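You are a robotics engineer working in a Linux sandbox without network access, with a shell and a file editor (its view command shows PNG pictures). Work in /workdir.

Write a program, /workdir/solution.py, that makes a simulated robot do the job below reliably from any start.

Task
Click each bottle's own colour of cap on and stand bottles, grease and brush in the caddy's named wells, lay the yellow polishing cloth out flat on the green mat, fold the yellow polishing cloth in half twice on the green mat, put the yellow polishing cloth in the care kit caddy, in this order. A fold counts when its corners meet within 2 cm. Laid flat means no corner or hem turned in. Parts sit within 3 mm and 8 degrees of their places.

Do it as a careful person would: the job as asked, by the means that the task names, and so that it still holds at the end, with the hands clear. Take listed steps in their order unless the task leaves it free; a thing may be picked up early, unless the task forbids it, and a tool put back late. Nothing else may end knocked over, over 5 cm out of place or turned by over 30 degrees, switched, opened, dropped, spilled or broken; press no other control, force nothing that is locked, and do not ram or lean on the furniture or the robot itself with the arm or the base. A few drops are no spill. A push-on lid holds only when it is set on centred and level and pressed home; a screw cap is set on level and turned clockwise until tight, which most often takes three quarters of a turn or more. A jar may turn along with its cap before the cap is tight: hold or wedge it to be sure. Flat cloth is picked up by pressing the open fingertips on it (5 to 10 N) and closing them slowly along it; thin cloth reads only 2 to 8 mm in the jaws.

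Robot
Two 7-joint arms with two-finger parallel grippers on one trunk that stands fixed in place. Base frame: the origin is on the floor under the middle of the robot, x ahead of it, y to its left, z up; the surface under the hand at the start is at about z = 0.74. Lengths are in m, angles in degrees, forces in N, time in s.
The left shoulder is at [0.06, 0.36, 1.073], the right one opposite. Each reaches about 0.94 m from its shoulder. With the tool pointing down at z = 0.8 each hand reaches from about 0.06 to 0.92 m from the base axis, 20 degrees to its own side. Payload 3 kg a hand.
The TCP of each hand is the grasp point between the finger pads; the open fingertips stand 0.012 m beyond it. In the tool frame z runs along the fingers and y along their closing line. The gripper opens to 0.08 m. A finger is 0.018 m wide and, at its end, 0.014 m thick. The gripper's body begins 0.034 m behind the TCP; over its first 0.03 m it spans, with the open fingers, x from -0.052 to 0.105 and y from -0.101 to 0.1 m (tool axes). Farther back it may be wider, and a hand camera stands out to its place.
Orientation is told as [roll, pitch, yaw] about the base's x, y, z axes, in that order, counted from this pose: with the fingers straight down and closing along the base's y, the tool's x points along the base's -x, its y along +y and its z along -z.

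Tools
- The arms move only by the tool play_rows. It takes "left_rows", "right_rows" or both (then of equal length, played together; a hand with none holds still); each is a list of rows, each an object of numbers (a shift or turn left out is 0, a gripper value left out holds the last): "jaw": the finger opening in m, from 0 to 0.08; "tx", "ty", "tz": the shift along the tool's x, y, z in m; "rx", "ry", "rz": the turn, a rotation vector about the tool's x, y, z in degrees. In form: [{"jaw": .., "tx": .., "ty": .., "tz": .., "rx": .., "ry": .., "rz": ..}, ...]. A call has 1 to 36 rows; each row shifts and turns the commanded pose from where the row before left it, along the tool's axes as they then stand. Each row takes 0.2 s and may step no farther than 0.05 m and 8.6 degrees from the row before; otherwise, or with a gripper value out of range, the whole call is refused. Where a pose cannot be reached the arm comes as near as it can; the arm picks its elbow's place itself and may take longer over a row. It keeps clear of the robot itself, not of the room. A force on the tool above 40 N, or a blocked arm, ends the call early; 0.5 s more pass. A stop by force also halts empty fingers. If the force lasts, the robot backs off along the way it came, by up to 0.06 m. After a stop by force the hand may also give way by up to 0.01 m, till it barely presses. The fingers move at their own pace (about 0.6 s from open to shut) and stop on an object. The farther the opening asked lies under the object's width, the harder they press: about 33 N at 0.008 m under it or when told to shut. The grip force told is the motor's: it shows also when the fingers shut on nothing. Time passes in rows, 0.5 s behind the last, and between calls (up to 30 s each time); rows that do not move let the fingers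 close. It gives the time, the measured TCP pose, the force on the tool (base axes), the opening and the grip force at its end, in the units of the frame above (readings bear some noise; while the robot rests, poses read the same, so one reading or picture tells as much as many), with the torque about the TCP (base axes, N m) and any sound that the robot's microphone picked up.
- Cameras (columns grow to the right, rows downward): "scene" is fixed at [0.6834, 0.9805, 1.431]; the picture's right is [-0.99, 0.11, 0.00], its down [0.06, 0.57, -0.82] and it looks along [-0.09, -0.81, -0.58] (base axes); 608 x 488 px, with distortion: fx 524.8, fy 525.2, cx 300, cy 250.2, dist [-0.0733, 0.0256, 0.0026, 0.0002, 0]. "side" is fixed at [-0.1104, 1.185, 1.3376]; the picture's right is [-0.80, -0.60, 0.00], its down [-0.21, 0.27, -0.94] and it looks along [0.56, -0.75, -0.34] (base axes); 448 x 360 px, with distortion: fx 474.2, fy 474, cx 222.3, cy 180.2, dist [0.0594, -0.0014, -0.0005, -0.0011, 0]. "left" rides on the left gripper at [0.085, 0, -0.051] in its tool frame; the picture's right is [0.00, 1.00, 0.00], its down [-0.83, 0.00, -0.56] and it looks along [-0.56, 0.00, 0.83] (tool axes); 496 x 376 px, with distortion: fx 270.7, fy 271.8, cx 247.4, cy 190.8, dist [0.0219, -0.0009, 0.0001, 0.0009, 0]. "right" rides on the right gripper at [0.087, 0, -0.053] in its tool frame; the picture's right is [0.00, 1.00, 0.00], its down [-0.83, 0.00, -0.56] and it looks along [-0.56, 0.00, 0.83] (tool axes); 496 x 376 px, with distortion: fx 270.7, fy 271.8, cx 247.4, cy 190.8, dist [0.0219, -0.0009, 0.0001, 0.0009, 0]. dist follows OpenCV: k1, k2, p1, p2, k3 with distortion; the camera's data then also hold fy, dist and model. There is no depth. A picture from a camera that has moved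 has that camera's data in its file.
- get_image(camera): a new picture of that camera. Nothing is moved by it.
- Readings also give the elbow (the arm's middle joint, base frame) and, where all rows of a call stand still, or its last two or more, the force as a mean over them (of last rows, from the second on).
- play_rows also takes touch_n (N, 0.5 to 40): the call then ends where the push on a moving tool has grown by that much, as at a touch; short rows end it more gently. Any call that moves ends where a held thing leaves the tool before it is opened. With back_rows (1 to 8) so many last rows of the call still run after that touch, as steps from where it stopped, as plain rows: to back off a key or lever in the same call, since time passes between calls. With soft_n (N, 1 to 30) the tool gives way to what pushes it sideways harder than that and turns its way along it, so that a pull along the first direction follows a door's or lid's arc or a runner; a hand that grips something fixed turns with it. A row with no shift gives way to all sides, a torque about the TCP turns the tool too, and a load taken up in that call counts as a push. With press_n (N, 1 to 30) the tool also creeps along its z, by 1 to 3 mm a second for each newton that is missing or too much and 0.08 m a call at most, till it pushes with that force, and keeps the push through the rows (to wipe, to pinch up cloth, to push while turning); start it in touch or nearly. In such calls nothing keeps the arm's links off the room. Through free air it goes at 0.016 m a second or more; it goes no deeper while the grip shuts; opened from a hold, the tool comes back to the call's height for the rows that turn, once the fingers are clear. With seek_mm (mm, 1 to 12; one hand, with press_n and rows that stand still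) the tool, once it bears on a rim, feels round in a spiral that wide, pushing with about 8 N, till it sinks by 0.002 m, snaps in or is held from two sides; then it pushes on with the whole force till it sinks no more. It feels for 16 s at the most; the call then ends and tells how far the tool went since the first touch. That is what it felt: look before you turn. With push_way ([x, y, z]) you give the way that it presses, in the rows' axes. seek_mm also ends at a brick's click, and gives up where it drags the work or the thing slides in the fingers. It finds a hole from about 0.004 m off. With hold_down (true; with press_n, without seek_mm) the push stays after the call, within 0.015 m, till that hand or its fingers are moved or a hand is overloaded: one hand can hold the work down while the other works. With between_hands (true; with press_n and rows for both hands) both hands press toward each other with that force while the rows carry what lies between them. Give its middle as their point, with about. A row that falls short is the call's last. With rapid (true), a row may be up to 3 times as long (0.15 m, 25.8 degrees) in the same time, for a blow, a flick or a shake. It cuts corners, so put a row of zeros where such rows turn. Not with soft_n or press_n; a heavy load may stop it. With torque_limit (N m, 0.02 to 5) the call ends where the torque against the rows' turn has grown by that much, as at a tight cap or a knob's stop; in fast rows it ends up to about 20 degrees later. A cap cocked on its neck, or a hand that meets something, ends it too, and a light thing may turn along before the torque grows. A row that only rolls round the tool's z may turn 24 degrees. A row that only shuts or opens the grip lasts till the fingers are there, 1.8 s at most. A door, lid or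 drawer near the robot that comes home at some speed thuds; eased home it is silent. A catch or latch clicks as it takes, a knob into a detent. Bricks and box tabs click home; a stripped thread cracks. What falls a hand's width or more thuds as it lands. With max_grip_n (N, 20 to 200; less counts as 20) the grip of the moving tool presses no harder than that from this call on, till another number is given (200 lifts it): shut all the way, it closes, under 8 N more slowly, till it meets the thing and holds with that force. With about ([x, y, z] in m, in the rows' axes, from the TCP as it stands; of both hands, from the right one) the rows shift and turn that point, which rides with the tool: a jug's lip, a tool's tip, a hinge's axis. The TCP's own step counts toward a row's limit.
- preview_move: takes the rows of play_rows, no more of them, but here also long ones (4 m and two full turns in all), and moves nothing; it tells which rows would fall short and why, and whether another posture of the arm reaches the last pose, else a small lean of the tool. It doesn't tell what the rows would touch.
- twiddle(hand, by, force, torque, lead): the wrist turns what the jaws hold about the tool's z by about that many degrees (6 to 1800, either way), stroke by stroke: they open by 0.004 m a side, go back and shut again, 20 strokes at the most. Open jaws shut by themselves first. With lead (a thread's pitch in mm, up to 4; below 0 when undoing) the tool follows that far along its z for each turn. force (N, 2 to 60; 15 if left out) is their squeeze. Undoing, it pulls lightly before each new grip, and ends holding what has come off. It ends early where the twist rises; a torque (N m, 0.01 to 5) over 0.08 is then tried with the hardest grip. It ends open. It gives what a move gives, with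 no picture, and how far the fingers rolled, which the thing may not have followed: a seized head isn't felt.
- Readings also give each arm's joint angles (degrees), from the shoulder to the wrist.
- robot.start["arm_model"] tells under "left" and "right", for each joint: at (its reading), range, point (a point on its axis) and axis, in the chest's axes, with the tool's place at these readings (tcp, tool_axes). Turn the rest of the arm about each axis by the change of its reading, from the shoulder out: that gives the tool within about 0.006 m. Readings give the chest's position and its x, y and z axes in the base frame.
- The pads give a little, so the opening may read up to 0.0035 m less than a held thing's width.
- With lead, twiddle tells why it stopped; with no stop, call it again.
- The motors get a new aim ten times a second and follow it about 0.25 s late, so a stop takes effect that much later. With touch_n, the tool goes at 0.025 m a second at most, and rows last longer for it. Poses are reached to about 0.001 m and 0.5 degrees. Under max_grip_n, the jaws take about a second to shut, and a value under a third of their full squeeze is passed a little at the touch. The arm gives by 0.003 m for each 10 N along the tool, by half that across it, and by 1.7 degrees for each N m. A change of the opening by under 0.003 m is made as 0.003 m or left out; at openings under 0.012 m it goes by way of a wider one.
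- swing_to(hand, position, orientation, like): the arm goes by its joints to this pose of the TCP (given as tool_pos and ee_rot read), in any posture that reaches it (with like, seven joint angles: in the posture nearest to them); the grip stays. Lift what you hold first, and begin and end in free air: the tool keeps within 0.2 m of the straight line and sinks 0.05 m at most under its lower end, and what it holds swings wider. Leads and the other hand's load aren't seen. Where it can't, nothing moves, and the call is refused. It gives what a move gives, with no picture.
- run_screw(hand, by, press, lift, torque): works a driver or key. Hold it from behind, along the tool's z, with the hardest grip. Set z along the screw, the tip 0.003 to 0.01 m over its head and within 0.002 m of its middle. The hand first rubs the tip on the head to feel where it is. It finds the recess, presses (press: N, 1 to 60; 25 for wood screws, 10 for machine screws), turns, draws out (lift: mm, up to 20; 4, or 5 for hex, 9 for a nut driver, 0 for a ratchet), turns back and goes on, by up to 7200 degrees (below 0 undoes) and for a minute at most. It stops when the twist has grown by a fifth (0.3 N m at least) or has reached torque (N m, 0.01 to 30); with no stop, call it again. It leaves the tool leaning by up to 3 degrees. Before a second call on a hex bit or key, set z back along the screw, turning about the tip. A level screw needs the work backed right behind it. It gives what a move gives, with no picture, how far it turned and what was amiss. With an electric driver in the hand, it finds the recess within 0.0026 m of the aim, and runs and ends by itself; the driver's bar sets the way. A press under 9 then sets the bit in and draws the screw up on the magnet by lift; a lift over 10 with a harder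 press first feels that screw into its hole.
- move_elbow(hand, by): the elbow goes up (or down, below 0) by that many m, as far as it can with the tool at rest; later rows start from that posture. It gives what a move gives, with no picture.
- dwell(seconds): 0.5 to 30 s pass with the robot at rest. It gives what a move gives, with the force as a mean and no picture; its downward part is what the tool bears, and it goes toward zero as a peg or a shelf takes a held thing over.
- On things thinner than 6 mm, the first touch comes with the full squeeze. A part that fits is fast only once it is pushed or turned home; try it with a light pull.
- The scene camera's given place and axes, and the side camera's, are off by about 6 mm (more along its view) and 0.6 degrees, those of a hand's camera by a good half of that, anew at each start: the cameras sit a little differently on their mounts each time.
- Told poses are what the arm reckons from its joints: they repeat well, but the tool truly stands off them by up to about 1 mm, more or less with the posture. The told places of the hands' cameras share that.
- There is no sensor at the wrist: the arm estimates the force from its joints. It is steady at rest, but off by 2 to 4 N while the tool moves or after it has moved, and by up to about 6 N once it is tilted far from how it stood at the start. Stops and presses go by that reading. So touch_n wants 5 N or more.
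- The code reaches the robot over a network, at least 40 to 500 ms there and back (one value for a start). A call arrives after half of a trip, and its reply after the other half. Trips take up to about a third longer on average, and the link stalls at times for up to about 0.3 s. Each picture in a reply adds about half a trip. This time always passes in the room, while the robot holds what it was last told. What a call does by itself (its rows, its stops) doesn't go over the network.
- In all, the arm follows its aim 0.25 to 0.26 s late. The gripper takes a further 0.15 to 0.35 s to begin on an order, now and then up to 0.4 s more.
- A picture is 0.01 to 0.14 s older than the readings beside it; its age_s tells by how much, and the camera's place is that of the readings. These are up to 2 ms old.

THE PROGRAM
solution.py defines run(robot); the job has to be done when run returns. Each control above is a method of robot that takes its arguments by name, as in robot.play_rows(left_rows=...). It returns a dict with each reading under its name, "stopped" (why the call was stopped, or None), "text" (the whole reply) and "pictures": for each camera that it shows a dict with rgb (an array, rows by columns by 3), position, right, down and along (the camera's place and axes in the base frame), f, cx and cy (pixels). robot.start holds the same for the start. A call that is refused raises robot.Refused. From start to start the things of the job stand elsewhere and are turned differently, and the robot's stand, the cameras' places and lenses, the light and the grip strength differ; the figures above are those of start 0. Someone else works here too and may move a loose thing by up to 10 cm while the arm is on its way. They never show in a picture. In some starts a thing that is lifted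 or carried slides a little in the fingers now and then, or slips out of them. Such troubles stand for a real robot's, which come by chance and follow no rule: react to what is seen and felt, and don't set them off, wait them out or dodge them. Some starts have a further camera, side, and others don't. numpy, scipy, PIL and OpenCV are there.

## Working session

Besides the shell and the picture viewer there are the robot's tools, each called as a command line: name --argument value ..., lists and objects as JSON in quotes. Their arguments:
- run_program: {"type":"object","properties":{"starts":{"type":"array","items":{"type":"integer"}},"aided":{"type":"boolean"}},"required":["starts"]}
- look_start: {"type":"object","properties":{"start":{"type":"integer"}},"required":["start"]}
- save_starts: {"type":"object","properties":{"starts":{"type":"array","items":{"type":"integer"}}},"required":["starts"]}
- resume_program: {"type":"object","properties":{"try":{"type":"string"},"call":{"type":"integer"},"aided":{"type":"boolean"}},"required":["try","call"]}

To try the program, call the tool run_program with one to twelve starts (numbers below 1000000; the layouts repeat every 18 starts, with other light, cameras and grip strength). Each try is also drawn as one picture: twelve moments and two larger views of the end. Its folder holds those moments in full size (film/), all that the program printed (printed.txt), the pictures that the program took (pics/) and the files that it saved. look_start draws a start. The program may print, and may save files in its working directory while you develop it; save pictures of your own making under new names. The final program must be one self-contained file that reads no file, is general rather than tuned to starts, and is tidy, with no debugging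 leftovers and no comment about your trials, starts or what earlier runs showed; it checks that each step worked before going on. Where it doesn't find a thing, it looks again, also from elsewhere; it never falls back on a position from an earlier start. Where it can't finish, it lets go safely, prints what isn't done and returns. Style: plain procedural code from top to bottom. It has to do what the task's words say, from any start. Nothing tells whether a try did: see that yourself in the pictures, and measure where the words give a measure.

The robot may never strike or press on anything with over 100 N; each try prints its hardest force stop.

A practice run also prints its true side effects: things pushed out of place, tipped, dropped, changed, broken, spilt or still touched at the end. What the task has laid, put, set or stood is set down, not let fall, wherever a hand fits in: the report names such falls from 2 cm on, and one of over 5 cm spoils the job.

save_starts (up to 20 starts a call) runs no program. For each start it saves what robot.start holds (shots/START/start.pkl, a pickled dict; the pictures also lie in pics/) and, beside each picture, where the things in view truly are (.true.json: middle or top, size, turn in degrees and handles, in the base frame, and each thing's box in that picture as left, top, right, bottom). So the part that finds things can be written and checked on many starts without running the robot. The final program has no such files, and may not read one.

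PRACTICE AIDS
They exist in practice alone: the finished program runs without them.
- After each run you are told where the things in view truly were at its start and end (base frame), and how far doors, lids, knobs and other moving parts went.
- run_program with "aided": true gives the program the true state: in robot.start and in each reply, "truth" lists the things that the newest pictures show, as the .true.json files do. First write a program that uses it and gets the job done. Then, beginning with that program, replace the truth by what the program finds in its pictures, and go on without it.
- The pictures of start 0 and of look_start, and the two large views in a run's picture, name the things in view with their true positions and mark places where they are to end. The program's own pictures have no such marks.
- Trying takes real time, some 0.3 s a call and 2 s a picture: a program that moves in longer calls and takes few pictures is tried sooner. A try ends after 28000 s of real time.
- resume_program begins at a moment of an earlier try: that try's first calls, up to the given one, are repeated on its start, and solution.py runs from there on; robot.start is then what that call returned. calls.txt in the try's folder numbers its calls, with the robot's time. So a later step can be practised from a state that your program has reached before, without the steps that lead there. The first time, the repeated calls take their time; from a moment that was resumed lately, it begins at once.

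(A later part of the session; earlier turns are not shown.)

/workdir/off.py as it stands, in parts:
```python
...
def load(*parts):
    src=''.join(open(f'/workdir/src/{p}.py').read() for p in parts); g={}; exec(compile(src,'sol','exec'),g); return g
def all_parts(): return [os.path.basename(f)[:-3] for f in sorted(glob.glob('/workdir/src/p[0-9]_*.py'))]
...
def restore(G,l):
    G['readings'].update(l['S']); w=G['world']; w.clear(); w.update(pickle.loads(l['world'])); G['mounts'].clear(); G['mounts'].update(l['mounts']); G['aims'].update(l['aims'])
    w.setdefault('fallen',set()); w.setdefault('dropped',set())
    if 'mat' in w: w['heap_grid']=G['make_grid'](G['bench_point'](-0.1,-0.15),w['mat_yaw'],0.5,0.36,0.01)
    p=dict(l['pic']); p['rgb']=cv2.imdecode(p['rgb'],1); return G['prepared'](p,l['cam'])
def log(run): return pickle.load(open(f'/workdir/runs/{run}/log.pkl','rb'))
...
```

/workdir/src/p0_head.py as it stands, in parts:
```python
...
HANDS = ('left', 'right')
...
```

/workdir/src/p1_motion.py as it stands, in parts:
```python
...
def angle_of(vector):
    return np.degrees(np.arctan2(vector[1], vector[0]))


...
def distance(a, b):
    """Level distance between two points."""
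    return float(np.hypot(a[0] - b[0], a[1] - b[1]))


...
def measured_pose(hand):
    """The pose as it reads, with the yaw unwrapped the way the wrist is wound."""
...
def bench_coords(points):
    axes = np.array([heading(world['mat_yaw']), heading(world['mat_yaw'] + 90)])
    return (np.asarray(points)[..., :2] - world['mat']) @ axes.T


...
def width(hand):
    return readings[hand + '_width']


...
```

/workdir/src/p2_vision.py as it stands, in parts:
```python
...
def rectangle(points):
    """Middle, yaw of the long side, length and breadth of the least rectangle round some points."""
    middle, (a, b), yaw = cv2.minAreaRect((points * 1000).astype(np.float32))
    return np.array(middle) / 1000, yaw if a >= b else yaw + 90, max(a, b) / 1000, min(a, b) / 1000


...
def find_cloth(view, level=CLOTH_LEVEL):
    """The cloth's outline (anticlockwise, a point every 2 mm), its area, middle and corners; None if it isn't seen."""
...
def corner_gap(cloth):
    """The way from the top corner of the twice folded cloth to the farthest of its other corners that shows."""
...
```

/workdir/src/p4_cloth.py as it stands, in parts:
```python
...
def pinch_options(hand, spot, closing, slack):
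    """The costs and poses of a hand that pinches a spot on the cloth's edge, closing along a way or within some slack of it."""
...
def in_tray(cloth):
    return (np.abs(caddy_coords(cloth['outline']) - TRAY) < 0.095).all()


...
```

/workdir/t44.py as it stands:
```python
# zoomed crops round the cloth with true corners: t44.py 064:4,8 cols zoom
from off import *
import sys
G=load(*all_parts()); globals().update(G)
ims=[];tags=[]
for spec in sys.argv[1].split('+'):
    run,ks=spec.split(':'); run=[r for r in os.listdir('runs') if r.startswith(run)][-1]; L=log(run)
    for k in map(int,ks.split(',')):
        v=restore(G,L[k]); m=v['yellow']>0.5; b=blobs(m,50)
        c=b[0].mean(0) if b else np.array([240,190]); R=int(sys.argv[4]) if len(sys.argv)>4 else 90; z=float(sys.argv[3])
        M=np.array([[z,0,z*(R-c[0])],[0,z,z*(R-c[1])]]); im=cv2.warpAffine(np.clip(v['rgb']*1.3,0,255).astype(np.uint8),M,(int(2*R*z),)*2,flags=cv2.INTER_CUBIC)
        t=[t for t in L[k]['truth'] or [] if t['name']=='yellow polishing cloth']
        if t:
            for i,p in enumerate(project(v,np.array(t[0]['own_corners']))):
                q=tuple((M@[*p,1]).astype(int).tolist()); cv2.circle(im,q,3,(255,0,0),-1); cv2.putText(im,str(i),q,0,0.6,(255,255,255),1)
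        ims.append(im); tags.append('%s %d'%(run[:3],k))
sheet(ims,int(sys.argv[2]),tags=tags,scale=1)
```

```bash
cd /workdir; cat > t74.py <<'EOF'
from off import *
import sys,re
G=load(*all_parts()); globals().update(G)
def tc(l):
    t=[t for t in l['truth'] or [] if t['name']=='yellow polishing cloth']; return np.array(t[0]['own_corners']) if t else None
gap=lambda C:max(1000*np.linalg.norm(a-b) for a,b in itertools.combinations(C,2))
for run in sorted(r for r in os.listdir('runs') if r[:3] in sys.argv[1].split(',')):
    try: L=log(run)
    except Exception: continue
    for k,l in enumerate(L):
        if 'lay_by_corner' in l['by'] and l['cam']=='scene' and k+1<len(L):
            C=tc(L[k-2]); 
            if C is None or gap(C)>40: continue
            restore(G,L[k]); h=L[k-1]['cam']; P=measured_pose(h); w=width(h)
            nx=[j for j in range(k+1,min(k+7,len(L))) if 'see_cloth' in L[j]['by'] and tc(L[j]) is not None]
            print(run[:3],run[9:],'#%d'%k,h[0],'gap %d'%gap(C),'pinch from corners %d'%(1000*distance(P,C.mean(0))),'w%.1f'%(1000*w),'->',[(j,round(gap(tc(L[j])))) for j in nx])
EOF
python3 t74.py 066,067,068,069,070,071,072,074;  python3 t44.py 074_start61:69+074_start67:74,106+074_start66:54 4 1.2 130
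```

```text
069 18 #64 l gap 11 pinch from corners 113 w0.0 -> [(65, 12), (68, 265)]
069 18 #67 l gap 12 pinch from corners 108 w2.0 -> [(68, 265), (71, 269)]
070 19 #64 r gap 26 pinch from corners 44 w1.9 -> [(65, 344), (68, 366)]
070 21 #77 r gap 24 pinch from corners 126 w2.5 -> [(78, 221), (81, 288)]
070 22 #79 r gap 22 pinch from corners 40 w2.4 -> [(80, 314), (83, 322)]
070 23 #66 r gap 28 pinch from corners 39 w2.6 -> [(67, 327), (70, 347)]
070 24 #58 r gap 25 pinch from corners 40 w3.0 -> [(59, 326), (62, 343)]
070 31 #69 r gap 22 pinch from corners 25 w2.4 -> [(70, 225), (73, 220)]
072 41 #85 r gap 25 pinch from corners 115 w2.5 -> [(86, 227), (89, 286)]
072 44 #52 r gap 35 pinch from corners 116 w2.2 -> [(53, 199), (56, 302)]
072 45 #65 r gap 11 pinch from corners 106 w0.0 -> [(66, 13), (69, 276), (70, 279)]
072 45 #68 r gap 13 pinch from corners 103 w1.9 -> [(69, 276), (70, 279), (73, 357)]
072 46 #56 r gap 16 pinch from corners 118 w2.0 -> [(57, 249), (60, 305), (61, 305)]
072 47 #66 r gap 10 pinch from corners 107 w0.0 -> [(67, 12), (70, 165), (71, 166)]
072 47 #69 r gap 11 pinch from corners 105 w2.9 -> [(70, 165), (71, 166), (74, 275)]
072 48 #64 r gap 9 pinch from corners 110 w4.1 -> [(65, 68), (66, 69), (69, 271), (70, 271)]
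072 53 #65 r gap 10 pinch from corners 108 w2.2 -> [(66, 330), (67, 336), (70, 327)]
074 55 #64 r gap 18 pinch from corners 115 w2.6 -> [(65, 234), (68, 299)]
074 61 #68 l gap 26 pinch from corners 115 w2.9 -> [(69, 116), (72, 116), (73, 116)]
074 62 #103 r gap 23 pinch from corners 112 w1.9 -> [(104, 298), (107, 308)]
074 66 #53 r gap 26 pinch from corners 111 w2.0 -> [(54, 281), (57, 294)]
074 67 #72 r gap 22 pinch from corners 102 w3.6 -> [(73, 139), (74, 139), (77, 314)]
074 67 #104 r gap 25 pinch from corners 154 w3.7 -> [(105, 17), (106, 16), (109, 211), (110, 212)]
074 67 #108 r gap 15 pinch from corners 128 w2.5 -> [(109, 211), (110, 212), (113, 365), (114, 379)]
```

View /workdir/v/a.png

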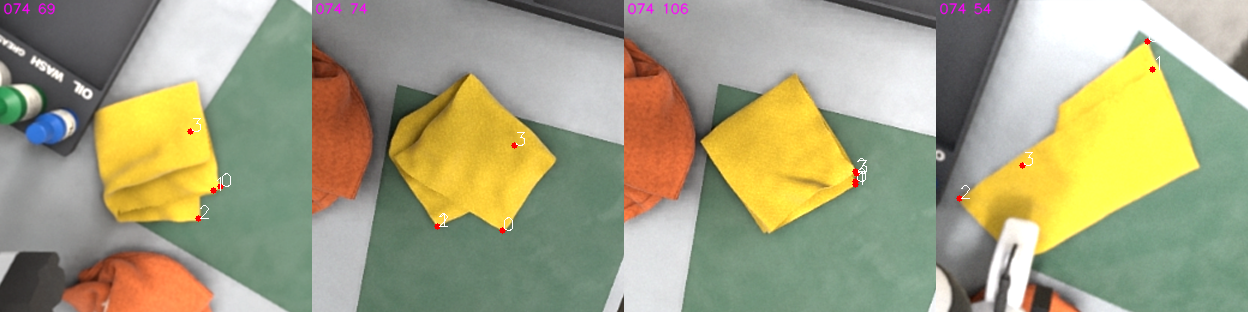

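```bash
cd /workdir; cat > t75.py <<'EOF'
from off import *
G=load(*all_parts()); globals().update(G)
for run,k in (('074_start66',51),('074_start61',66),('074_start67',102)):
    L=log(run); v=restore(G,L[k]); cl=find_cloth(v)
    print(run,[(bench_coords(c['at']).round(3).tolist(),round(c['quality'],2),[len(pinch_options(h,c,angle_of(c['inward']),75)) for h in HANDS]) for c in cl['corners']])
    restore(G,L[k+2]); print('  pinch at',[bench_coords(measured_pose(h)).round(3) for h in HANDS])
EOF
python3 t75.py; grep -A4 "see #51 " runs/074_start66/out.txt | cut -c1-150
```

```text
074_start66 [([-0.075, -0.084], 0.76, [165, 0]), ([0.005, 0.033], 0.39, [162, 0]), ([-0.102, 0.112], 0.1, [171, 0]), ([-0.133, 0.105], 0.1, [162, 0]), ([-0.193, -0.001], 0.9, [171, 40])]
  pinch at [array([-0.096,  0.493]), array([-0.163,  0.012])]
074_start61 [([-0.073, -0.088], 0.56, [176, 0]), ([0.015, 0.021], 0.45, [159, 0]), ([-0.074, 0.11], 0.11, [171, 0]), ([-0.111, 0.11], 0.3, [171, 0]), ([-0.181, 0.007], 0.79, [171, 0])]
  pinch at [array([-0.151,  0.011]), array([-0.552, -0.195])]
074_start67 [([-0.079, -0.079], 0.85, [0, 156]), ([0.009, 0.032], 0.3, [0, 135]), ([-0.08, 0.112], 0.01, [114, 165]), ([-0.111, 0.114], 0.13, [137, 159]), ([-0.183, 0.012], 0.82, [123, 165])]
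  pinch at [array([-0.347,  0.64 ]), array([-0.087, -0.041])]
C| see #51 t507 open 0.28 area 0.29 154x149 gap 26 est [24, 14, -19] top-down [[3, -5, 10], [5, -7, 8], [1, -2, 6], [-10, 14, 2]]
The fold is not good enough; the cloth is spread out again.
C| lay_by_corner
  C| again right #52 moved [5. 1.] true []
  C| pinch #53 r w2.0 
```

```bash
cd /workdir; for d in runs/072_*; do grep -B2 -A2 "PRESS" $d/out.txt | grep -E "see|C\| z" | sed 's/^ *C| //; s/open.*gap/gap/' | cut -c1-130; done; grep -E "see #(7[4-9]|8[0-9]) |even|stow|DONE" runs/074_start55/out.txt | sed 's/^ *C| //' | cut -c1-160; python3 t44.py 074_start55:74,78,81,85,86+074_start58:55,59,60 4 1.35 115
```

```text
see #69 t646 gap 22 est [7, 2, -7] top-down [[-3, 1, 17], [-8, -5, 12], [12, 6, 12], [-1, -3, 11]]
z 5.3
see #70 t659 gap 23 est [6, 2, -5] top-down [[-4, 2, 13], [12, 7, 10], [-7, -5, 9], [-1, -4, 8]]
see #74 t726 open 0.98 area 1.04 282x278 min 270 u -216 v -142..160 c0:4/2/3 *c3:1/3/7 *c2:1/2/12 c1:5/7/12 OPEN
see #78 t768 open 0.52 area 0.54 280x146 gaps [8, 19]
see #81 t816 open 0.27 area 0.28 150x146 gap 32 est [11, -4, 10] top-down [[-5, 15, 21], [-6, -1, 5], [3, -7, 3], [8, -6, 1]]
stow_cloth
see #85 t853 open 0.27 area 0.27 151x145 gap 31 est [21, 1, -21] top-down [[-1, 17, 22], [-5, -1, 9], [3, -7, 7], [3, -8, 3]]
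even_layers
see #86 t865 open 0.27 area 0.28 148x146 gap 23 est [2, -1, 2] top-down [[-1, 7, 24], [-5, -2, 10], [2, -3, 7], [4, -1, 3]]
DONE t865
```

View /workdir/v/a.png

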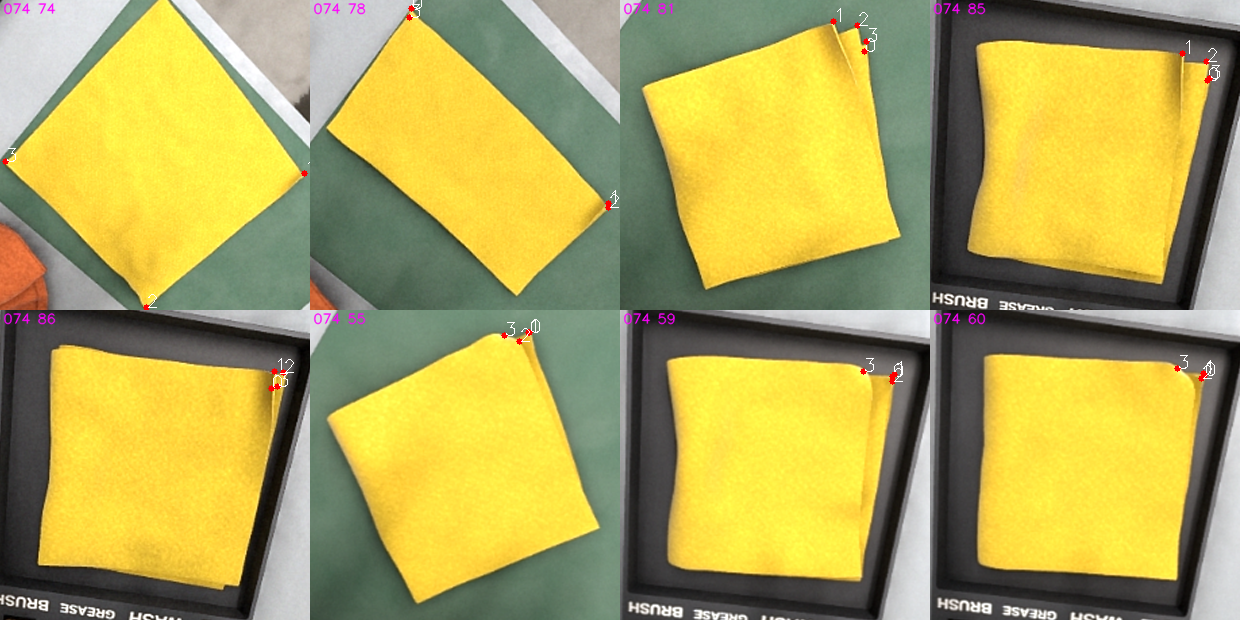

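```bash
cd /workdir; cat > t76.py <<'EOF'
from off import *
import sys,re
G=load(*all_parts()); globals().update(G)
def tc(l):
    t=[t for t in l['truth'] or [] if t['name']=='yellow polishing cloth']; return np.array(t[0]['own_corners']) if t else None
rows=[]
for run in sorted(r for r in os.listdir('runs') if r[:3] in sys.argv[1].split(',')):
    try: L=log(run)
    except Exception: continue
    for k,l in enumerate(L):
        if 'see_cloth' in l['by'] and tc(l) is not None and len(pickle.loads(l['world']).get('spines',[]))==2:
            v=restore(G,l); cl=find_cloth(v); C=tc(l)
            if not cl or not cl['whole']: continue
            g3=max(1000*np.linalg.norm(a-b) for a,b in itertools.combinations(C,2)); g2=max(1000*distance(a,b) for a,b in itertools.combinations(C,2)); r=rectangle(cl['outline'])
            rows.append((in_tray(cl),g3,'%s-%s#%d %d/%d e%.0f %.1fx%.1f f%.3f'%(run[1:3],run[9:],k,g3,g2,1000*np.linalg.norm(corner_gap(cl)),1000*r[2],1000*r[3],cl['area']/r[2]/r[3])))
for tray in (False,True):
    R=[r[2] for r in sorted(rows) if r[0]==tray]; print('tray' if tray else 'mat')
    for i in range(0,len(R),3): print(' | '.join(x.ljust(42) for x in R[i:i+3]))
EOF
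python3 t76.py 070,071,072,074
```

```text
mat
74-68#70 10/8 e8 145.6x145.4 f0.946        | 70-24#51 10/9 e10 146.5x144.8 f0.956       | 72-45#57 10/9 e6 145.2x143.5 f0.966       
70-20#97 11/11 e10 148.3x144.7 f0.943      | 72-42#82 12/8 e6 145.7x145.3 f0.952        | 70-31#62 12/12 e11 146.7x146.2 f0.952     
72-53#55 13/13 e15 150.1x145.5 f0.935      | 74-63#60 13/12 e7 146.1x145.1 f0.947       | 71-14#76 14/12 e15 148.5x146.5 f0.937     
71-14#78 14/12 e15 147.8x146.6 f0.937      | 74-62#123 14/14 e11 150.1x143.6 f0.932     | 70-23#59 15/11 e8 146.0x143.8 f0.958      
72-48#55 15/14 e13 149.9x146.5 f0.935      | 74-54#67 15/15 e11 148.2x144.7 f0.940      | 74-59#57 15/15 e11 145.6x143.8 f0.954     
70-28#86 15/14 e10 146.9x146.8 f0.942      | 71-11#54 15/13 e10 147.7x144.7 f0.955      | 71-11#56 15/13 e8 147.4x144.5 f0.956      
70-27#96 15/12 e8 147.4x142.3 f0.955       | 74-66#70 15/15 e6 148.3x143.5 f0.960       | 72-46#54 16/14 e14 151.7x146.5 f0.934     
74-58#55 16/15 e15 147.4x144.0 f0.953      | 72-47#57 16/16 e11 149.0x142.8 f0.952      | 72-46#74 16/16 e16 150.2x145.7 f0.932     
71-15#57 17/16 e21 150.5x146.1 f0.931      | 71-15#59 17/16 e22 149.8x146.3 f0.934      | 70-19#57 18/17 e19 150.7x149.1 f0.937     
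74-55#62 18/18 e21 149.7x148.9 f0.926      | 71-11#62 18/16 e13 146.2x143.5 f0.965      | 70-21#102 18/18 e9 144.9x144.4 f0.961     
71-16#65 19/16 e15 148.1x144.6 f0.941      | 71-16#67 19/16 e17 149.2x144.2 f0.937      | 71-11#64 19/17 e12 145.7x143.3 f0.968     
71-16#73 19/19 e25 145.6x145.4 f0.937      | 70-22#72 19/19 e13 145.4x144.3 f0.953      | 71-16#81 19/19 e22 145.9x139.3 f0.906     
70-18#65 20/19 e18 149.3x148.0 f0.922      | 71-16#83 20/19 e23 146.1x141.1 f0.918      | 71-16#75 20/20 e20 145.5x145.4 f0.936     
71-11#72 21/19 e16 144.6x144.0 f0.958      | 71-11#70 21/19 e17 144.2x143.4 f0.963      | 71-13#60 21/15 e9 146.9x143.8 f0.956      
71-13#62 21/15 e9 146.5x143.7 f0.957       | 71-15#65 21/21 e17 148.2x144.5 f0.910      | 71-15#67 21/21 e23 148.0x146.8 f0.922     
71-12#55 21/20 e19 151.1x146.6 f0.937      | 71-12#57 21/20 e22 151.6x146.4 f0.936      | 74-67#70 22/22 e30 156.3x142.1 f0.918     
71-14#86 22/21 e23 149.3x148.9 f0.938      | 71-12#73 22/22 e22 150.0x142.8 f0.943      | 71-12#71 22/22 e22 150.0x140.1 f0.924     
74-62#101 23/22 e20 151.5x148.7 f0.924     | 71-14#84 23/22 e22 149.4x148.0 f0.941      | 71-12#63 24/24 e25 151.6x144.2 f0.895     
72-41#83 25/23 e23 152.8x148.2 f0.926      | 71-12#65 25/25 e24 151.7x144.5 f0.928      | 74-67#102 25/25 e19 153.0x147.8 f0.913    
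70-21#70 25/24 e26 155.3x144.5 f0.923      | 72-49#63 26/26 e4 147.6x143.5 f0.958       | 71-14#92 26/25 e27 151.6x146.6 f0.930     
74-66#51 26/25 e24 153.5x149.3 f0.927      | 71-14#94 26/25 e26 151.2x146.4 f0.934      | 71-15#75 26/26 e26 148.6x146.4 f0.920     
74-61#66 26/26 e29 154.1x153.0 f0.891      | 71-15#73 27/27 e26 149.6x144.6 f0.879      | 74-55#81 31/24 e11 150.2x145.6 f0.929     
71-13#68 31/26 e22 150.7x143.3 f0.932      | 71-13#70 32/26 e22 150.3x144.5 f0.931      | 70-24#92 33/33 e26 148.4x147.7 f0.930     
72-44#50 35/32 e34 157.4x152.7 f0.902      | 71-13#76 38/34 e33 151.1x146.4 f0.902      | 71-13#78 39/34 e34 150.1x146.3 f0.912     
70-23#95 64/64 e54 166.1x160.3 f0.838      | 70-19#95 83/83 e13 166.1x163.8 f0.798     
tray
74-66#75 6/6 e4 145.7x143.6 f0.952         | 74-68#75 7/7 e7 145.0x143.0 f0.971         | 72-46#79 8/7 e6 144.9x144.8 f0.945        
72-46#80 8/7 e6 145.0x144.3 f0.949         | 72-48#60 9/9 e10 147.7x141.5 f0.898        | 72-48#61 9/9 e8 147.1x141.3 f0.903        
74-54#72 9/8 e4 144.9x144.4 f0.954         | 72-53#61 10/9 e10 146.7x146.6 f0.926       | 72-53#62 10/9 e8 146.5x146.1 f0.928       
72-47#62 10/7 e10 144.1x142.3 f0.954       | 72-47#63 10/7 e9 144.1x142.4 f0.955        | 74-59#62 11/10 e9 145.4x143.7 f0.961      
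72-45#61 11/8 e4 143.5x142.8 f0.947        | 72-45#62 11/8 e4 143.5x142.8 f0.947        | 72-42#87 13/12 e6 146.6x145.1 f0.946      
74-63#65 13/12 e6 145.0x144.5 f0.957       | 74-68#74 14/14 e15 143.8x141.6 f0.966      | 71-15#83 15/10 e7 145.3x141.7 f0.897      
74-66#74 16/16 e15 145.0x144.9 f0.952      | 72-42#86 16/16 e15 145.0x144.0 f0.946      | 72-47#61 17/13 e14 143.3x142.5 f0.951     
74-54#71 17/17 e13 145.0x143.2 f0.946      | 74-58#60 17/17 e4 146.2x145.6 f0.946       | 71-16#91 18/10 e10 149.3x127.9 f0.899     
74-59#61 19/18 e15 144.3x143.9 f0.938      | 71-12#81 20/19 e19 147.0x139.3 f0.917      | 74-58#59 20/20 e13 145.1x143.2 f0.949     
72-46#78 20/19 e19 150.2x142.3 f0.917      | 70-20#101 21/20 e19 147.8x143.3 f0.932     | 74-63#64 21/21 e15 145.1x145.0 f0.933     
72-49#68 22/22 e6 145.7x143.7 f0.938       | 72-49#69 22/22 e7 146.1x143.4 f0.937       | 72-49#67 22/22 e13 144.7x142.3 f0.951     
70-22#76 22/21 e22 145.5x144.3 f0.914      | 72-48#59 22/22 e21 152.0x140.0 f0.877      | 70-31#66 22/22 e25 151.0x138.0 f0.918     
71-11#80 22/21 e21 152.5x136.5 f0.884      | 74-55#86 22/10 e2 147.8x146.4 f0.956       | 72-49#70 23/23 e6 144.7x144.0 f0.941      
71-16#89 23/23 e28 152.8x126.6 f0.902      | 70-21#74 24/23 e27 153.5x142.0 f0.905      | 70-21#106 24/22 e19 146.0x142.2 f0.940    
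72-53#60 24/24 e27 156.9x138.6 f0.883      | 70-27#100 25/24 e23 147.7x143.0 f0.921     | 72-53#59 25/25 e27 158.5x139.2 f0.861     
71-15#81 25/23 e24 151.3x144.7 f0.854      | 70-24#55 25/24 e23 146.5x145.8 f0.915      | 70-19#61 26/25 e28 149.9x139.3 f0.924     
71-14#102 27/26 e28 151.6x147.5 f0.887     | 70-23#63 28/26 e24 144.6x143.0 f0.955      | 71-12#79 28/28 e28 150.3x136.7 f0.928     
70-28#90 31/30 e36 153.7x149.0 f0.888      | 74-55#85 31/25 e21 151.0x144.6 f0.917      | 71-13#86 31/24 e18 147.0x144.0 f0.861     
70-24#96 32/32 e34 151.3x147.2 f0.935      | 71-13#84 35/30 e29 146.7x144.9 f0.885      | 71-11#78 36/34 e32 150.4x138.9 f0.918     
70-18#69 43/42 e44 159.5x149.2 f0.855      | 71-14#100 46/46 e50 156.7x147.4 f0.897    
```

```bash
cd /workdir && wc -l src/*.py && cat src/p0_head.py && cat src/p5_run.py
```

```text
   110 src/dev.py
   182 src/exp.py
    23 src/exp10.py
    30 src/exp11.py
    13 src/exp12.py
    42 src/exp2.py
    31 src/exp3.py
    32 src/exp4.py
    21 src/exp5.py
    19 src/exp6.py
    17 src/exp7.py
    42 src/exp8.py
    74 src/exp9.py
   107 src/p0_head.py
   331 src/p1_motion.py
   537 src/p2_vision.py
   406 src/p3_parts.py
   565 src/p4_cloth.py
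    90 src/p5_run.py
     2 src/state.py
  2674 total
"""Packs a bicycle care kit: caps the bottles, fills the caddy, then spreads, folds and stows the cloth.

A pose is [x, y, z, yaw, lean_x, lean_y]: the TCP, the turn about the fingers, and the level
direction in which the fingers lean, with the lean in degrees as its length.
"""
import itertools

import cv2
import numpy as np
from scipy.optimize import least_squares
from scipy.spatial.transform import Rotation

HANDS = ('left', 'right')
OTHER = {'left': 'right', 'right': 'left'}
TABLE = 0.74
MAT_TOP = TABLE + 0.002
CLOTH_LEVEL = MAT_TOP + 0.003
TRAVEL_Z, CARRY_Z = TABLE + 0.16, TABLE + 0.22

# The robot: link lengths, the wrist's reach, the least room between the arms, and the hand as boxes (x, y and z limits in tool axes).
UPPER_ARM, FOREARM, WRIST_OFFSET, HAND_LENGTH = 0.3266, 0.3928, 0.088, 0.207
REACH, CROWD = 0.703, 0.01
TIP = 0.012
FINGERS_DOWN = np.diag([-1.0, 1.0, -1.0])
CAMERA_AT, SIGHT_LINE = np.array([0.086, 0.0, -0.052]), np.array([-0.42, 0.0, 0.907])
HAND_BOXES = np.array([[[-0.035, 0.035], [-0.102, 0.102], [-0.11, -0.034]],
                       [[-0.053, 0.0], [-0.03, 0.03], [-0.11, -0.034]],
                       [[0.0, 0.106], [-0.025, 0.025], [-0.11, -0.036]],
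                       [[-0.06, 0.06], [-0.06, 0.06], [-0.28, -0.11]]])

# The things of the job. A label is its u, v and z on the caddy, its length and its breadth.
MAT_SIZE = np.array([0.44, 0.325])
CADDY_SIZE, CADDY_TOP, CADDY_FLOOR = np.array([0.18, 0.268]), TABLE + 0.022, TABLE + 0.004
LABELS = np.array([[0.0697, -0.0529, CADDY_TOP, 0.0238, 0.0106], [0.0251, -0.0529, CADDY_TOP, 0.0374, 0.0093],
                   [-0.0217, -0.0527, CADDY_TOP, 0.0373, 0.0072], [-0.0665, -0.0526, CADDY_TOP, 0.0371, 0.0084],
                   [-0.0006, 0.0452, CADDY_FLOOR, 0.051, 0.011]])
WELLS = {'brush': (-0.0669, -0.0944), 'grease': (-0.0221, -0.0946), 'wash': (0.0248, -0.0948), 'oil': (0.0678, -0.095)}
TRAY, TRAY_HALF = (0.0, 0.044), 0.083
BOTTLES = ('oil', 'wash')
CAP_RADIUS, CAP_HEIGHT, BRUSH_LENGTH = 0.0095, 0.02, 0.06
# A part is a stack of stretches, each with whether it bears the part's colour and its radii at some heights. A cap rests at
# its bottle's seat, and a fallen part is gripped at its waist.
CAP_SECTIONS = [(True, [(0.0, CAP_RADIUS), (CAP_HEIGHT, CAP_RADIUS)])]
PARTS = {
    'oil': {'colour': 'blue', 'seat': 0.072, 'waist': 0.056, 'sections': [
        (True, [(0.0, 0.0145), (0.027, 0.0145)]), (False, [(0.027, 0.0145), (0.052, 0.0145)]),
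        (True, [(0.052, 0.0145), (0.064, 0.0145), (0.072, 0.007)]), (False, [(0.072, 0.006), (0.078, 0.006), (0.088, 0.002)])]},
    'wash': {'colour': 'green', 'seat': 0.082, 'waist': 0.066, 'sections': [
        (True, [(0.0, 0.0175), (0.028, 0.0175)]), (False, [(0.028, 0.0175), (0.061, 0.0175)]),
        (True, [(0.061, 0.0175), (0.074, 0.0175), (0.082, 0.007)]), (False, [(0.082, 0.006), (0.088, 0.006), (0.098, 0.002)])]},
    'oil cap': {'colour': 'blue', 'sections': CAP_SECTIONS},
    'wash cap': {'colour': 'green', 'sections': CAP_SECTIONS},
    'brush': {'colour': 'wood', 'waist': 0.029, 'sections': [
        (False, [(0.0, 0.01), (0.02, 0.01)]), (True, [(0.02, 0.01), (0.036, 0.01)])]},
    'grease': {'colour': 'grey', 'waist': 0.027, 'sections': [
        (True, [(0.0, 0.02)]), (False, [(0.0, 0.02), (0.038, 0.02)]), (True, [(0.038, 0.02)])]}}
# A fallen part is laid with its top at this yaw off the left arm's bearing, taken at the first tilt and stood up at the second.
LYING_YAW, TAKING_TILT, STANDING_TILT = -160, -45, 33

# Places to look at on the bench (u, v), and from how far.
LOOKOUTS = ((-0.3, 0.04, 0.38), (-0.29, -0.26, 0.38), (-0.08, -0.05, 0.38), (-0.45, -0.3, 0.3), (-0.45, 0.02, 0.3),
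            (-0.27, -0.15, 0.26), (-0.27, 0.08, 0.26), (-0.27, -0.36, 0.26), (0.05, 0.0, 0.38))
CLOTH_LOOKOUTS = ((-0.42, -0.3), (-0.08, 0.0), (-0.3, 0.0), (0.1, 0.0), (-0.2, -0.3))

# The length of the cloth's side, and the least and the most that its outline measures after one and after two good folds.
SIDE = 0.27
FOLDED = {1: ((0.27, 0.132), (0.288, 0.148)), 2: ((0.135, 0.128), (0.154, 0.151))}
# How far apart the corners that show may lie.
CORNER_GAP = 0.0165
# How the cloth is pinched: at a corner, well inside its edge, at the middle of a hem, at the middle of its first fold, and by its
# second fold. For each the opening, how far in from the cloth's edge and then along the closing line, the lean along that line,
# the push, the least that it reads in the jaws, and whether the inner finger stays put while the outer one sweeps the edge up.
PINCHES = {'corner': {'jaw': 0.034, 'inset': 0.0105, 'depth': 0.003, 'roll': 3, 'press': 8, 'least': 0.001, 'sweep': True},
           'body': {'jaw': 0.04, 'inset': 0.045, 'depth': 0.0, 'roll': 0, 'press': 8, 'least': 0.001, 'sweep': False},
           'hem': {'jaw': 0.044, 'inset': 0.012, 'depth': 0.0, 'roll': 0, 'press': 8, 'least': 0.001, 'sweep': False},
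           'centre': {'jaw': 0.044, 'inset': 0.014, 'depth': 0.0, 'roll': 0, 'press': 8, 'least': 0.0029, 'sweep': False},
           'spine': {'jaw': 0.06, 'inset': 0.028, 'depth': 0.0, 'roll': 0, 'press': 10, 'least': 0.002, 'sweep': True}}
# The ways on which the hands lay the cloth: how far past the place that it is to lie on, how high, and how far the fingers lean.
# Two hands lay it whole, halved, or roughly by any two tips: from in front of the bench or else from over it.
# One hand lays it by a corner, by its centre, or into the tray.
TWO_HAND_PATHS = {
    'whole': (np.array([(-0.22, 0.29, 0), (-0.22, 0.12, 0), (-0.16, 0.05, 0), (0.07, 0.035, 0), (0.1, 0.02, 0)]),
              np.array([(-0.2, 0.3, 0), (-0.2, 0.265, 0), (-0.12, 0.24, 0), (-0.04, 0.19, 0), (0.04, 0.11, 0), (0.09, 0.04, 0),
                        (0.11, 0.02, 0)])),
    'halved': (np.array([(-0.21, 0.17, 0), (-0.21, 0.06, 0), (-0.17, 0.035, 0), (0.02, 0.02, 0)]),
               np.array([(-0.15, 0.165, 30), (-0.1, 0.125, 30), (-0.03, 0.1, 30), (0.05, 0.04, 20), (0.06, 0.022, 5)]))}
TWO_HAND_PATHS['roughly'] = (TWO_HAND_PATHS['whole'][0] + np.outer([0, 0, 0, 1, 1], [0.035, 0, 0]), TWO_HAND_PATHS['whole'][1])
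KITE_PATH = np.array([(-0.22, 0.42), (-0.23, 0.3), (-0.23, 0.12), (-0.16, 0.05), (0.14, 0.028)])
CENTRE_PATH = ((-0.225, 0.21, 35), (-0.225, 0.07, 35), (-0.17, 0.04, 35), (0.04, 0.03, 25))
STOW_PATH = ((-0.2, 0.04), (-0.12, 0.046), (-0.06, 0.046), (0.005, 0.04), (0.025, 0.027))
# The height at which fingertips just brush flat cloth, and how far the outline falls short of a corner that is curled.
SKIM, CURLED = MAT_TOP + 0.0055, 0.0075
# Shut fingers read less than the first with no cloth between them, and more than the second where they have jammed on the way.
EMPTY, JAMMED = 0.001, 0.007

# How often a step is tried, and how many steps the cloth may take.
TRIES, CLOTH_STEPS = 6, 60

robot = None
readings = {}      # the newest value of every reading
aims = {}          # hand -> the pose it was last sent to
mounts = {}        # hand -> correction of its camera's place and turn
world = {}         # what has been found on the bench


class Trouble(Exception):
    """A step did not go as planned; the caller looks again and retries."""


# ---------------------------------------------------------------- the job

def find_bench():
    views = [prepared(picture, camera) for camera, picture in robot.start['pictures'].items()]
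    for hand in (None, *HANDS):
        if hand:
            inward = 0.12 * heading(bearing(hand, aims[hand]))
            move(hand, shifted(aims[hand], *-inward, 0.05))
            views = [look(camera) for camera in robot.start['pictures']]
        mat = find_mat(views)
        if mat:
            world['mat'], world['mat_yaw'] = mat
            world['wall'] = find_wall(views)
            if world['wall']:
                world['heap_grid'] = make_grid(bench_point(-0.1, -0.15), world['mat_yaw'], 0.5, 0.36, 0.01)
                world['heaps'] = {colour: np.zeros(world['heap_grid'].shape[:2]) for colour in ('orange', 'yellow')}
                return
    raise Trouble('the mat and the bench are not to be seen')


def loose_parts():
    return [name for name in PARTS if name not in world['stowed'] and not (name.endswith(' cap') and world['capped'].get(name[:-4]))]


def make_safe():
    """Recovers from a mishap, also from one that happens meanwhile."""
    for attempt in range(4):
        try:
            return recover(turning=not attempt)
        except Trouble as trouble:
            print(f'While making things safe: {trouble}.')
            back_off()
    if world['pinched']:
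        set_jaws(world['pinched'], 0.03)
        world['pinched'].clear()


def persist(step, *arguments):
    """Does a step; after a mishap it makes things safe, looks again and tries anew."""
    for attempt in range(TRIES):
        try:
            if attempt and loose_parts():
                for name in sorted((world['fallen'] | {world['handled']}) & set(WELLS) - world['stowed']):
                    stand_up(name)
                search('caddy', *loose_parts())
            return step(*arguments)
        except Trouble as trouble:
            print(f'A step went wrong: {trouble}.')
            make_safe()
    raise Trouble('the same step went wrong too often')


def pack_cloth():
    persist(find_mat_closely)
    world['cloth'] = bench_point(*CLOTH_LOOKOUTS[0])[:2]
    if not any(persist(cloth_step) for _ in range(CLOTH_STEPS)):
        raise Trouble('the cloth would not lie as it should')


def undone():
    return ([f'cap the {bottle} bottle' for bottle in BOTTLES if not world['capped'].get(bottle)]
            + [f'stand the {name} in its well' for name in WELLS if name not in world['stowed']]
            + ['lay the cloth flat and fold it', 'fold the cloth again', 'put the cloth in the caddy'][len(world['spines']):])


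def run(the_robot):
    global robot
    robot = the_robot
    readings.update(robot.start)
    aims.update({hand: measured_pose(hand) for hand in HANDS})
    mounts.clear()
    world.clear()
    world.update({'shoulders': {hand: np.array(robot.start['arm_model'][hand]['point'][0]) for hand in HANDS},
                  'parts': {}, 'held': {}, 'capped': {}, 'snaps': 0, 'stowed': set(), 'fallen': set(), 'handled': None,
                  'pinched': set(), 'leading': [], 'laid by': None, 'strokes': 0, 'missed': [], 'spines': []})
    try:
        find_bench()
        persist(search, 'caddy', *PARTS)
        for hand in HANDS:
            persist(calibrate, hand)
        for bottle in BOTTLES:
            persist(click_cap, bottle)
        for name in WELLS:
            persist(stand_in_well, name)
        pack_cloth()
    except Trouble as trouble:
        make_safe()
        print(f'Gave up, as {trouble}. Not done: ' + '; '.join(undone()) + '.')
```

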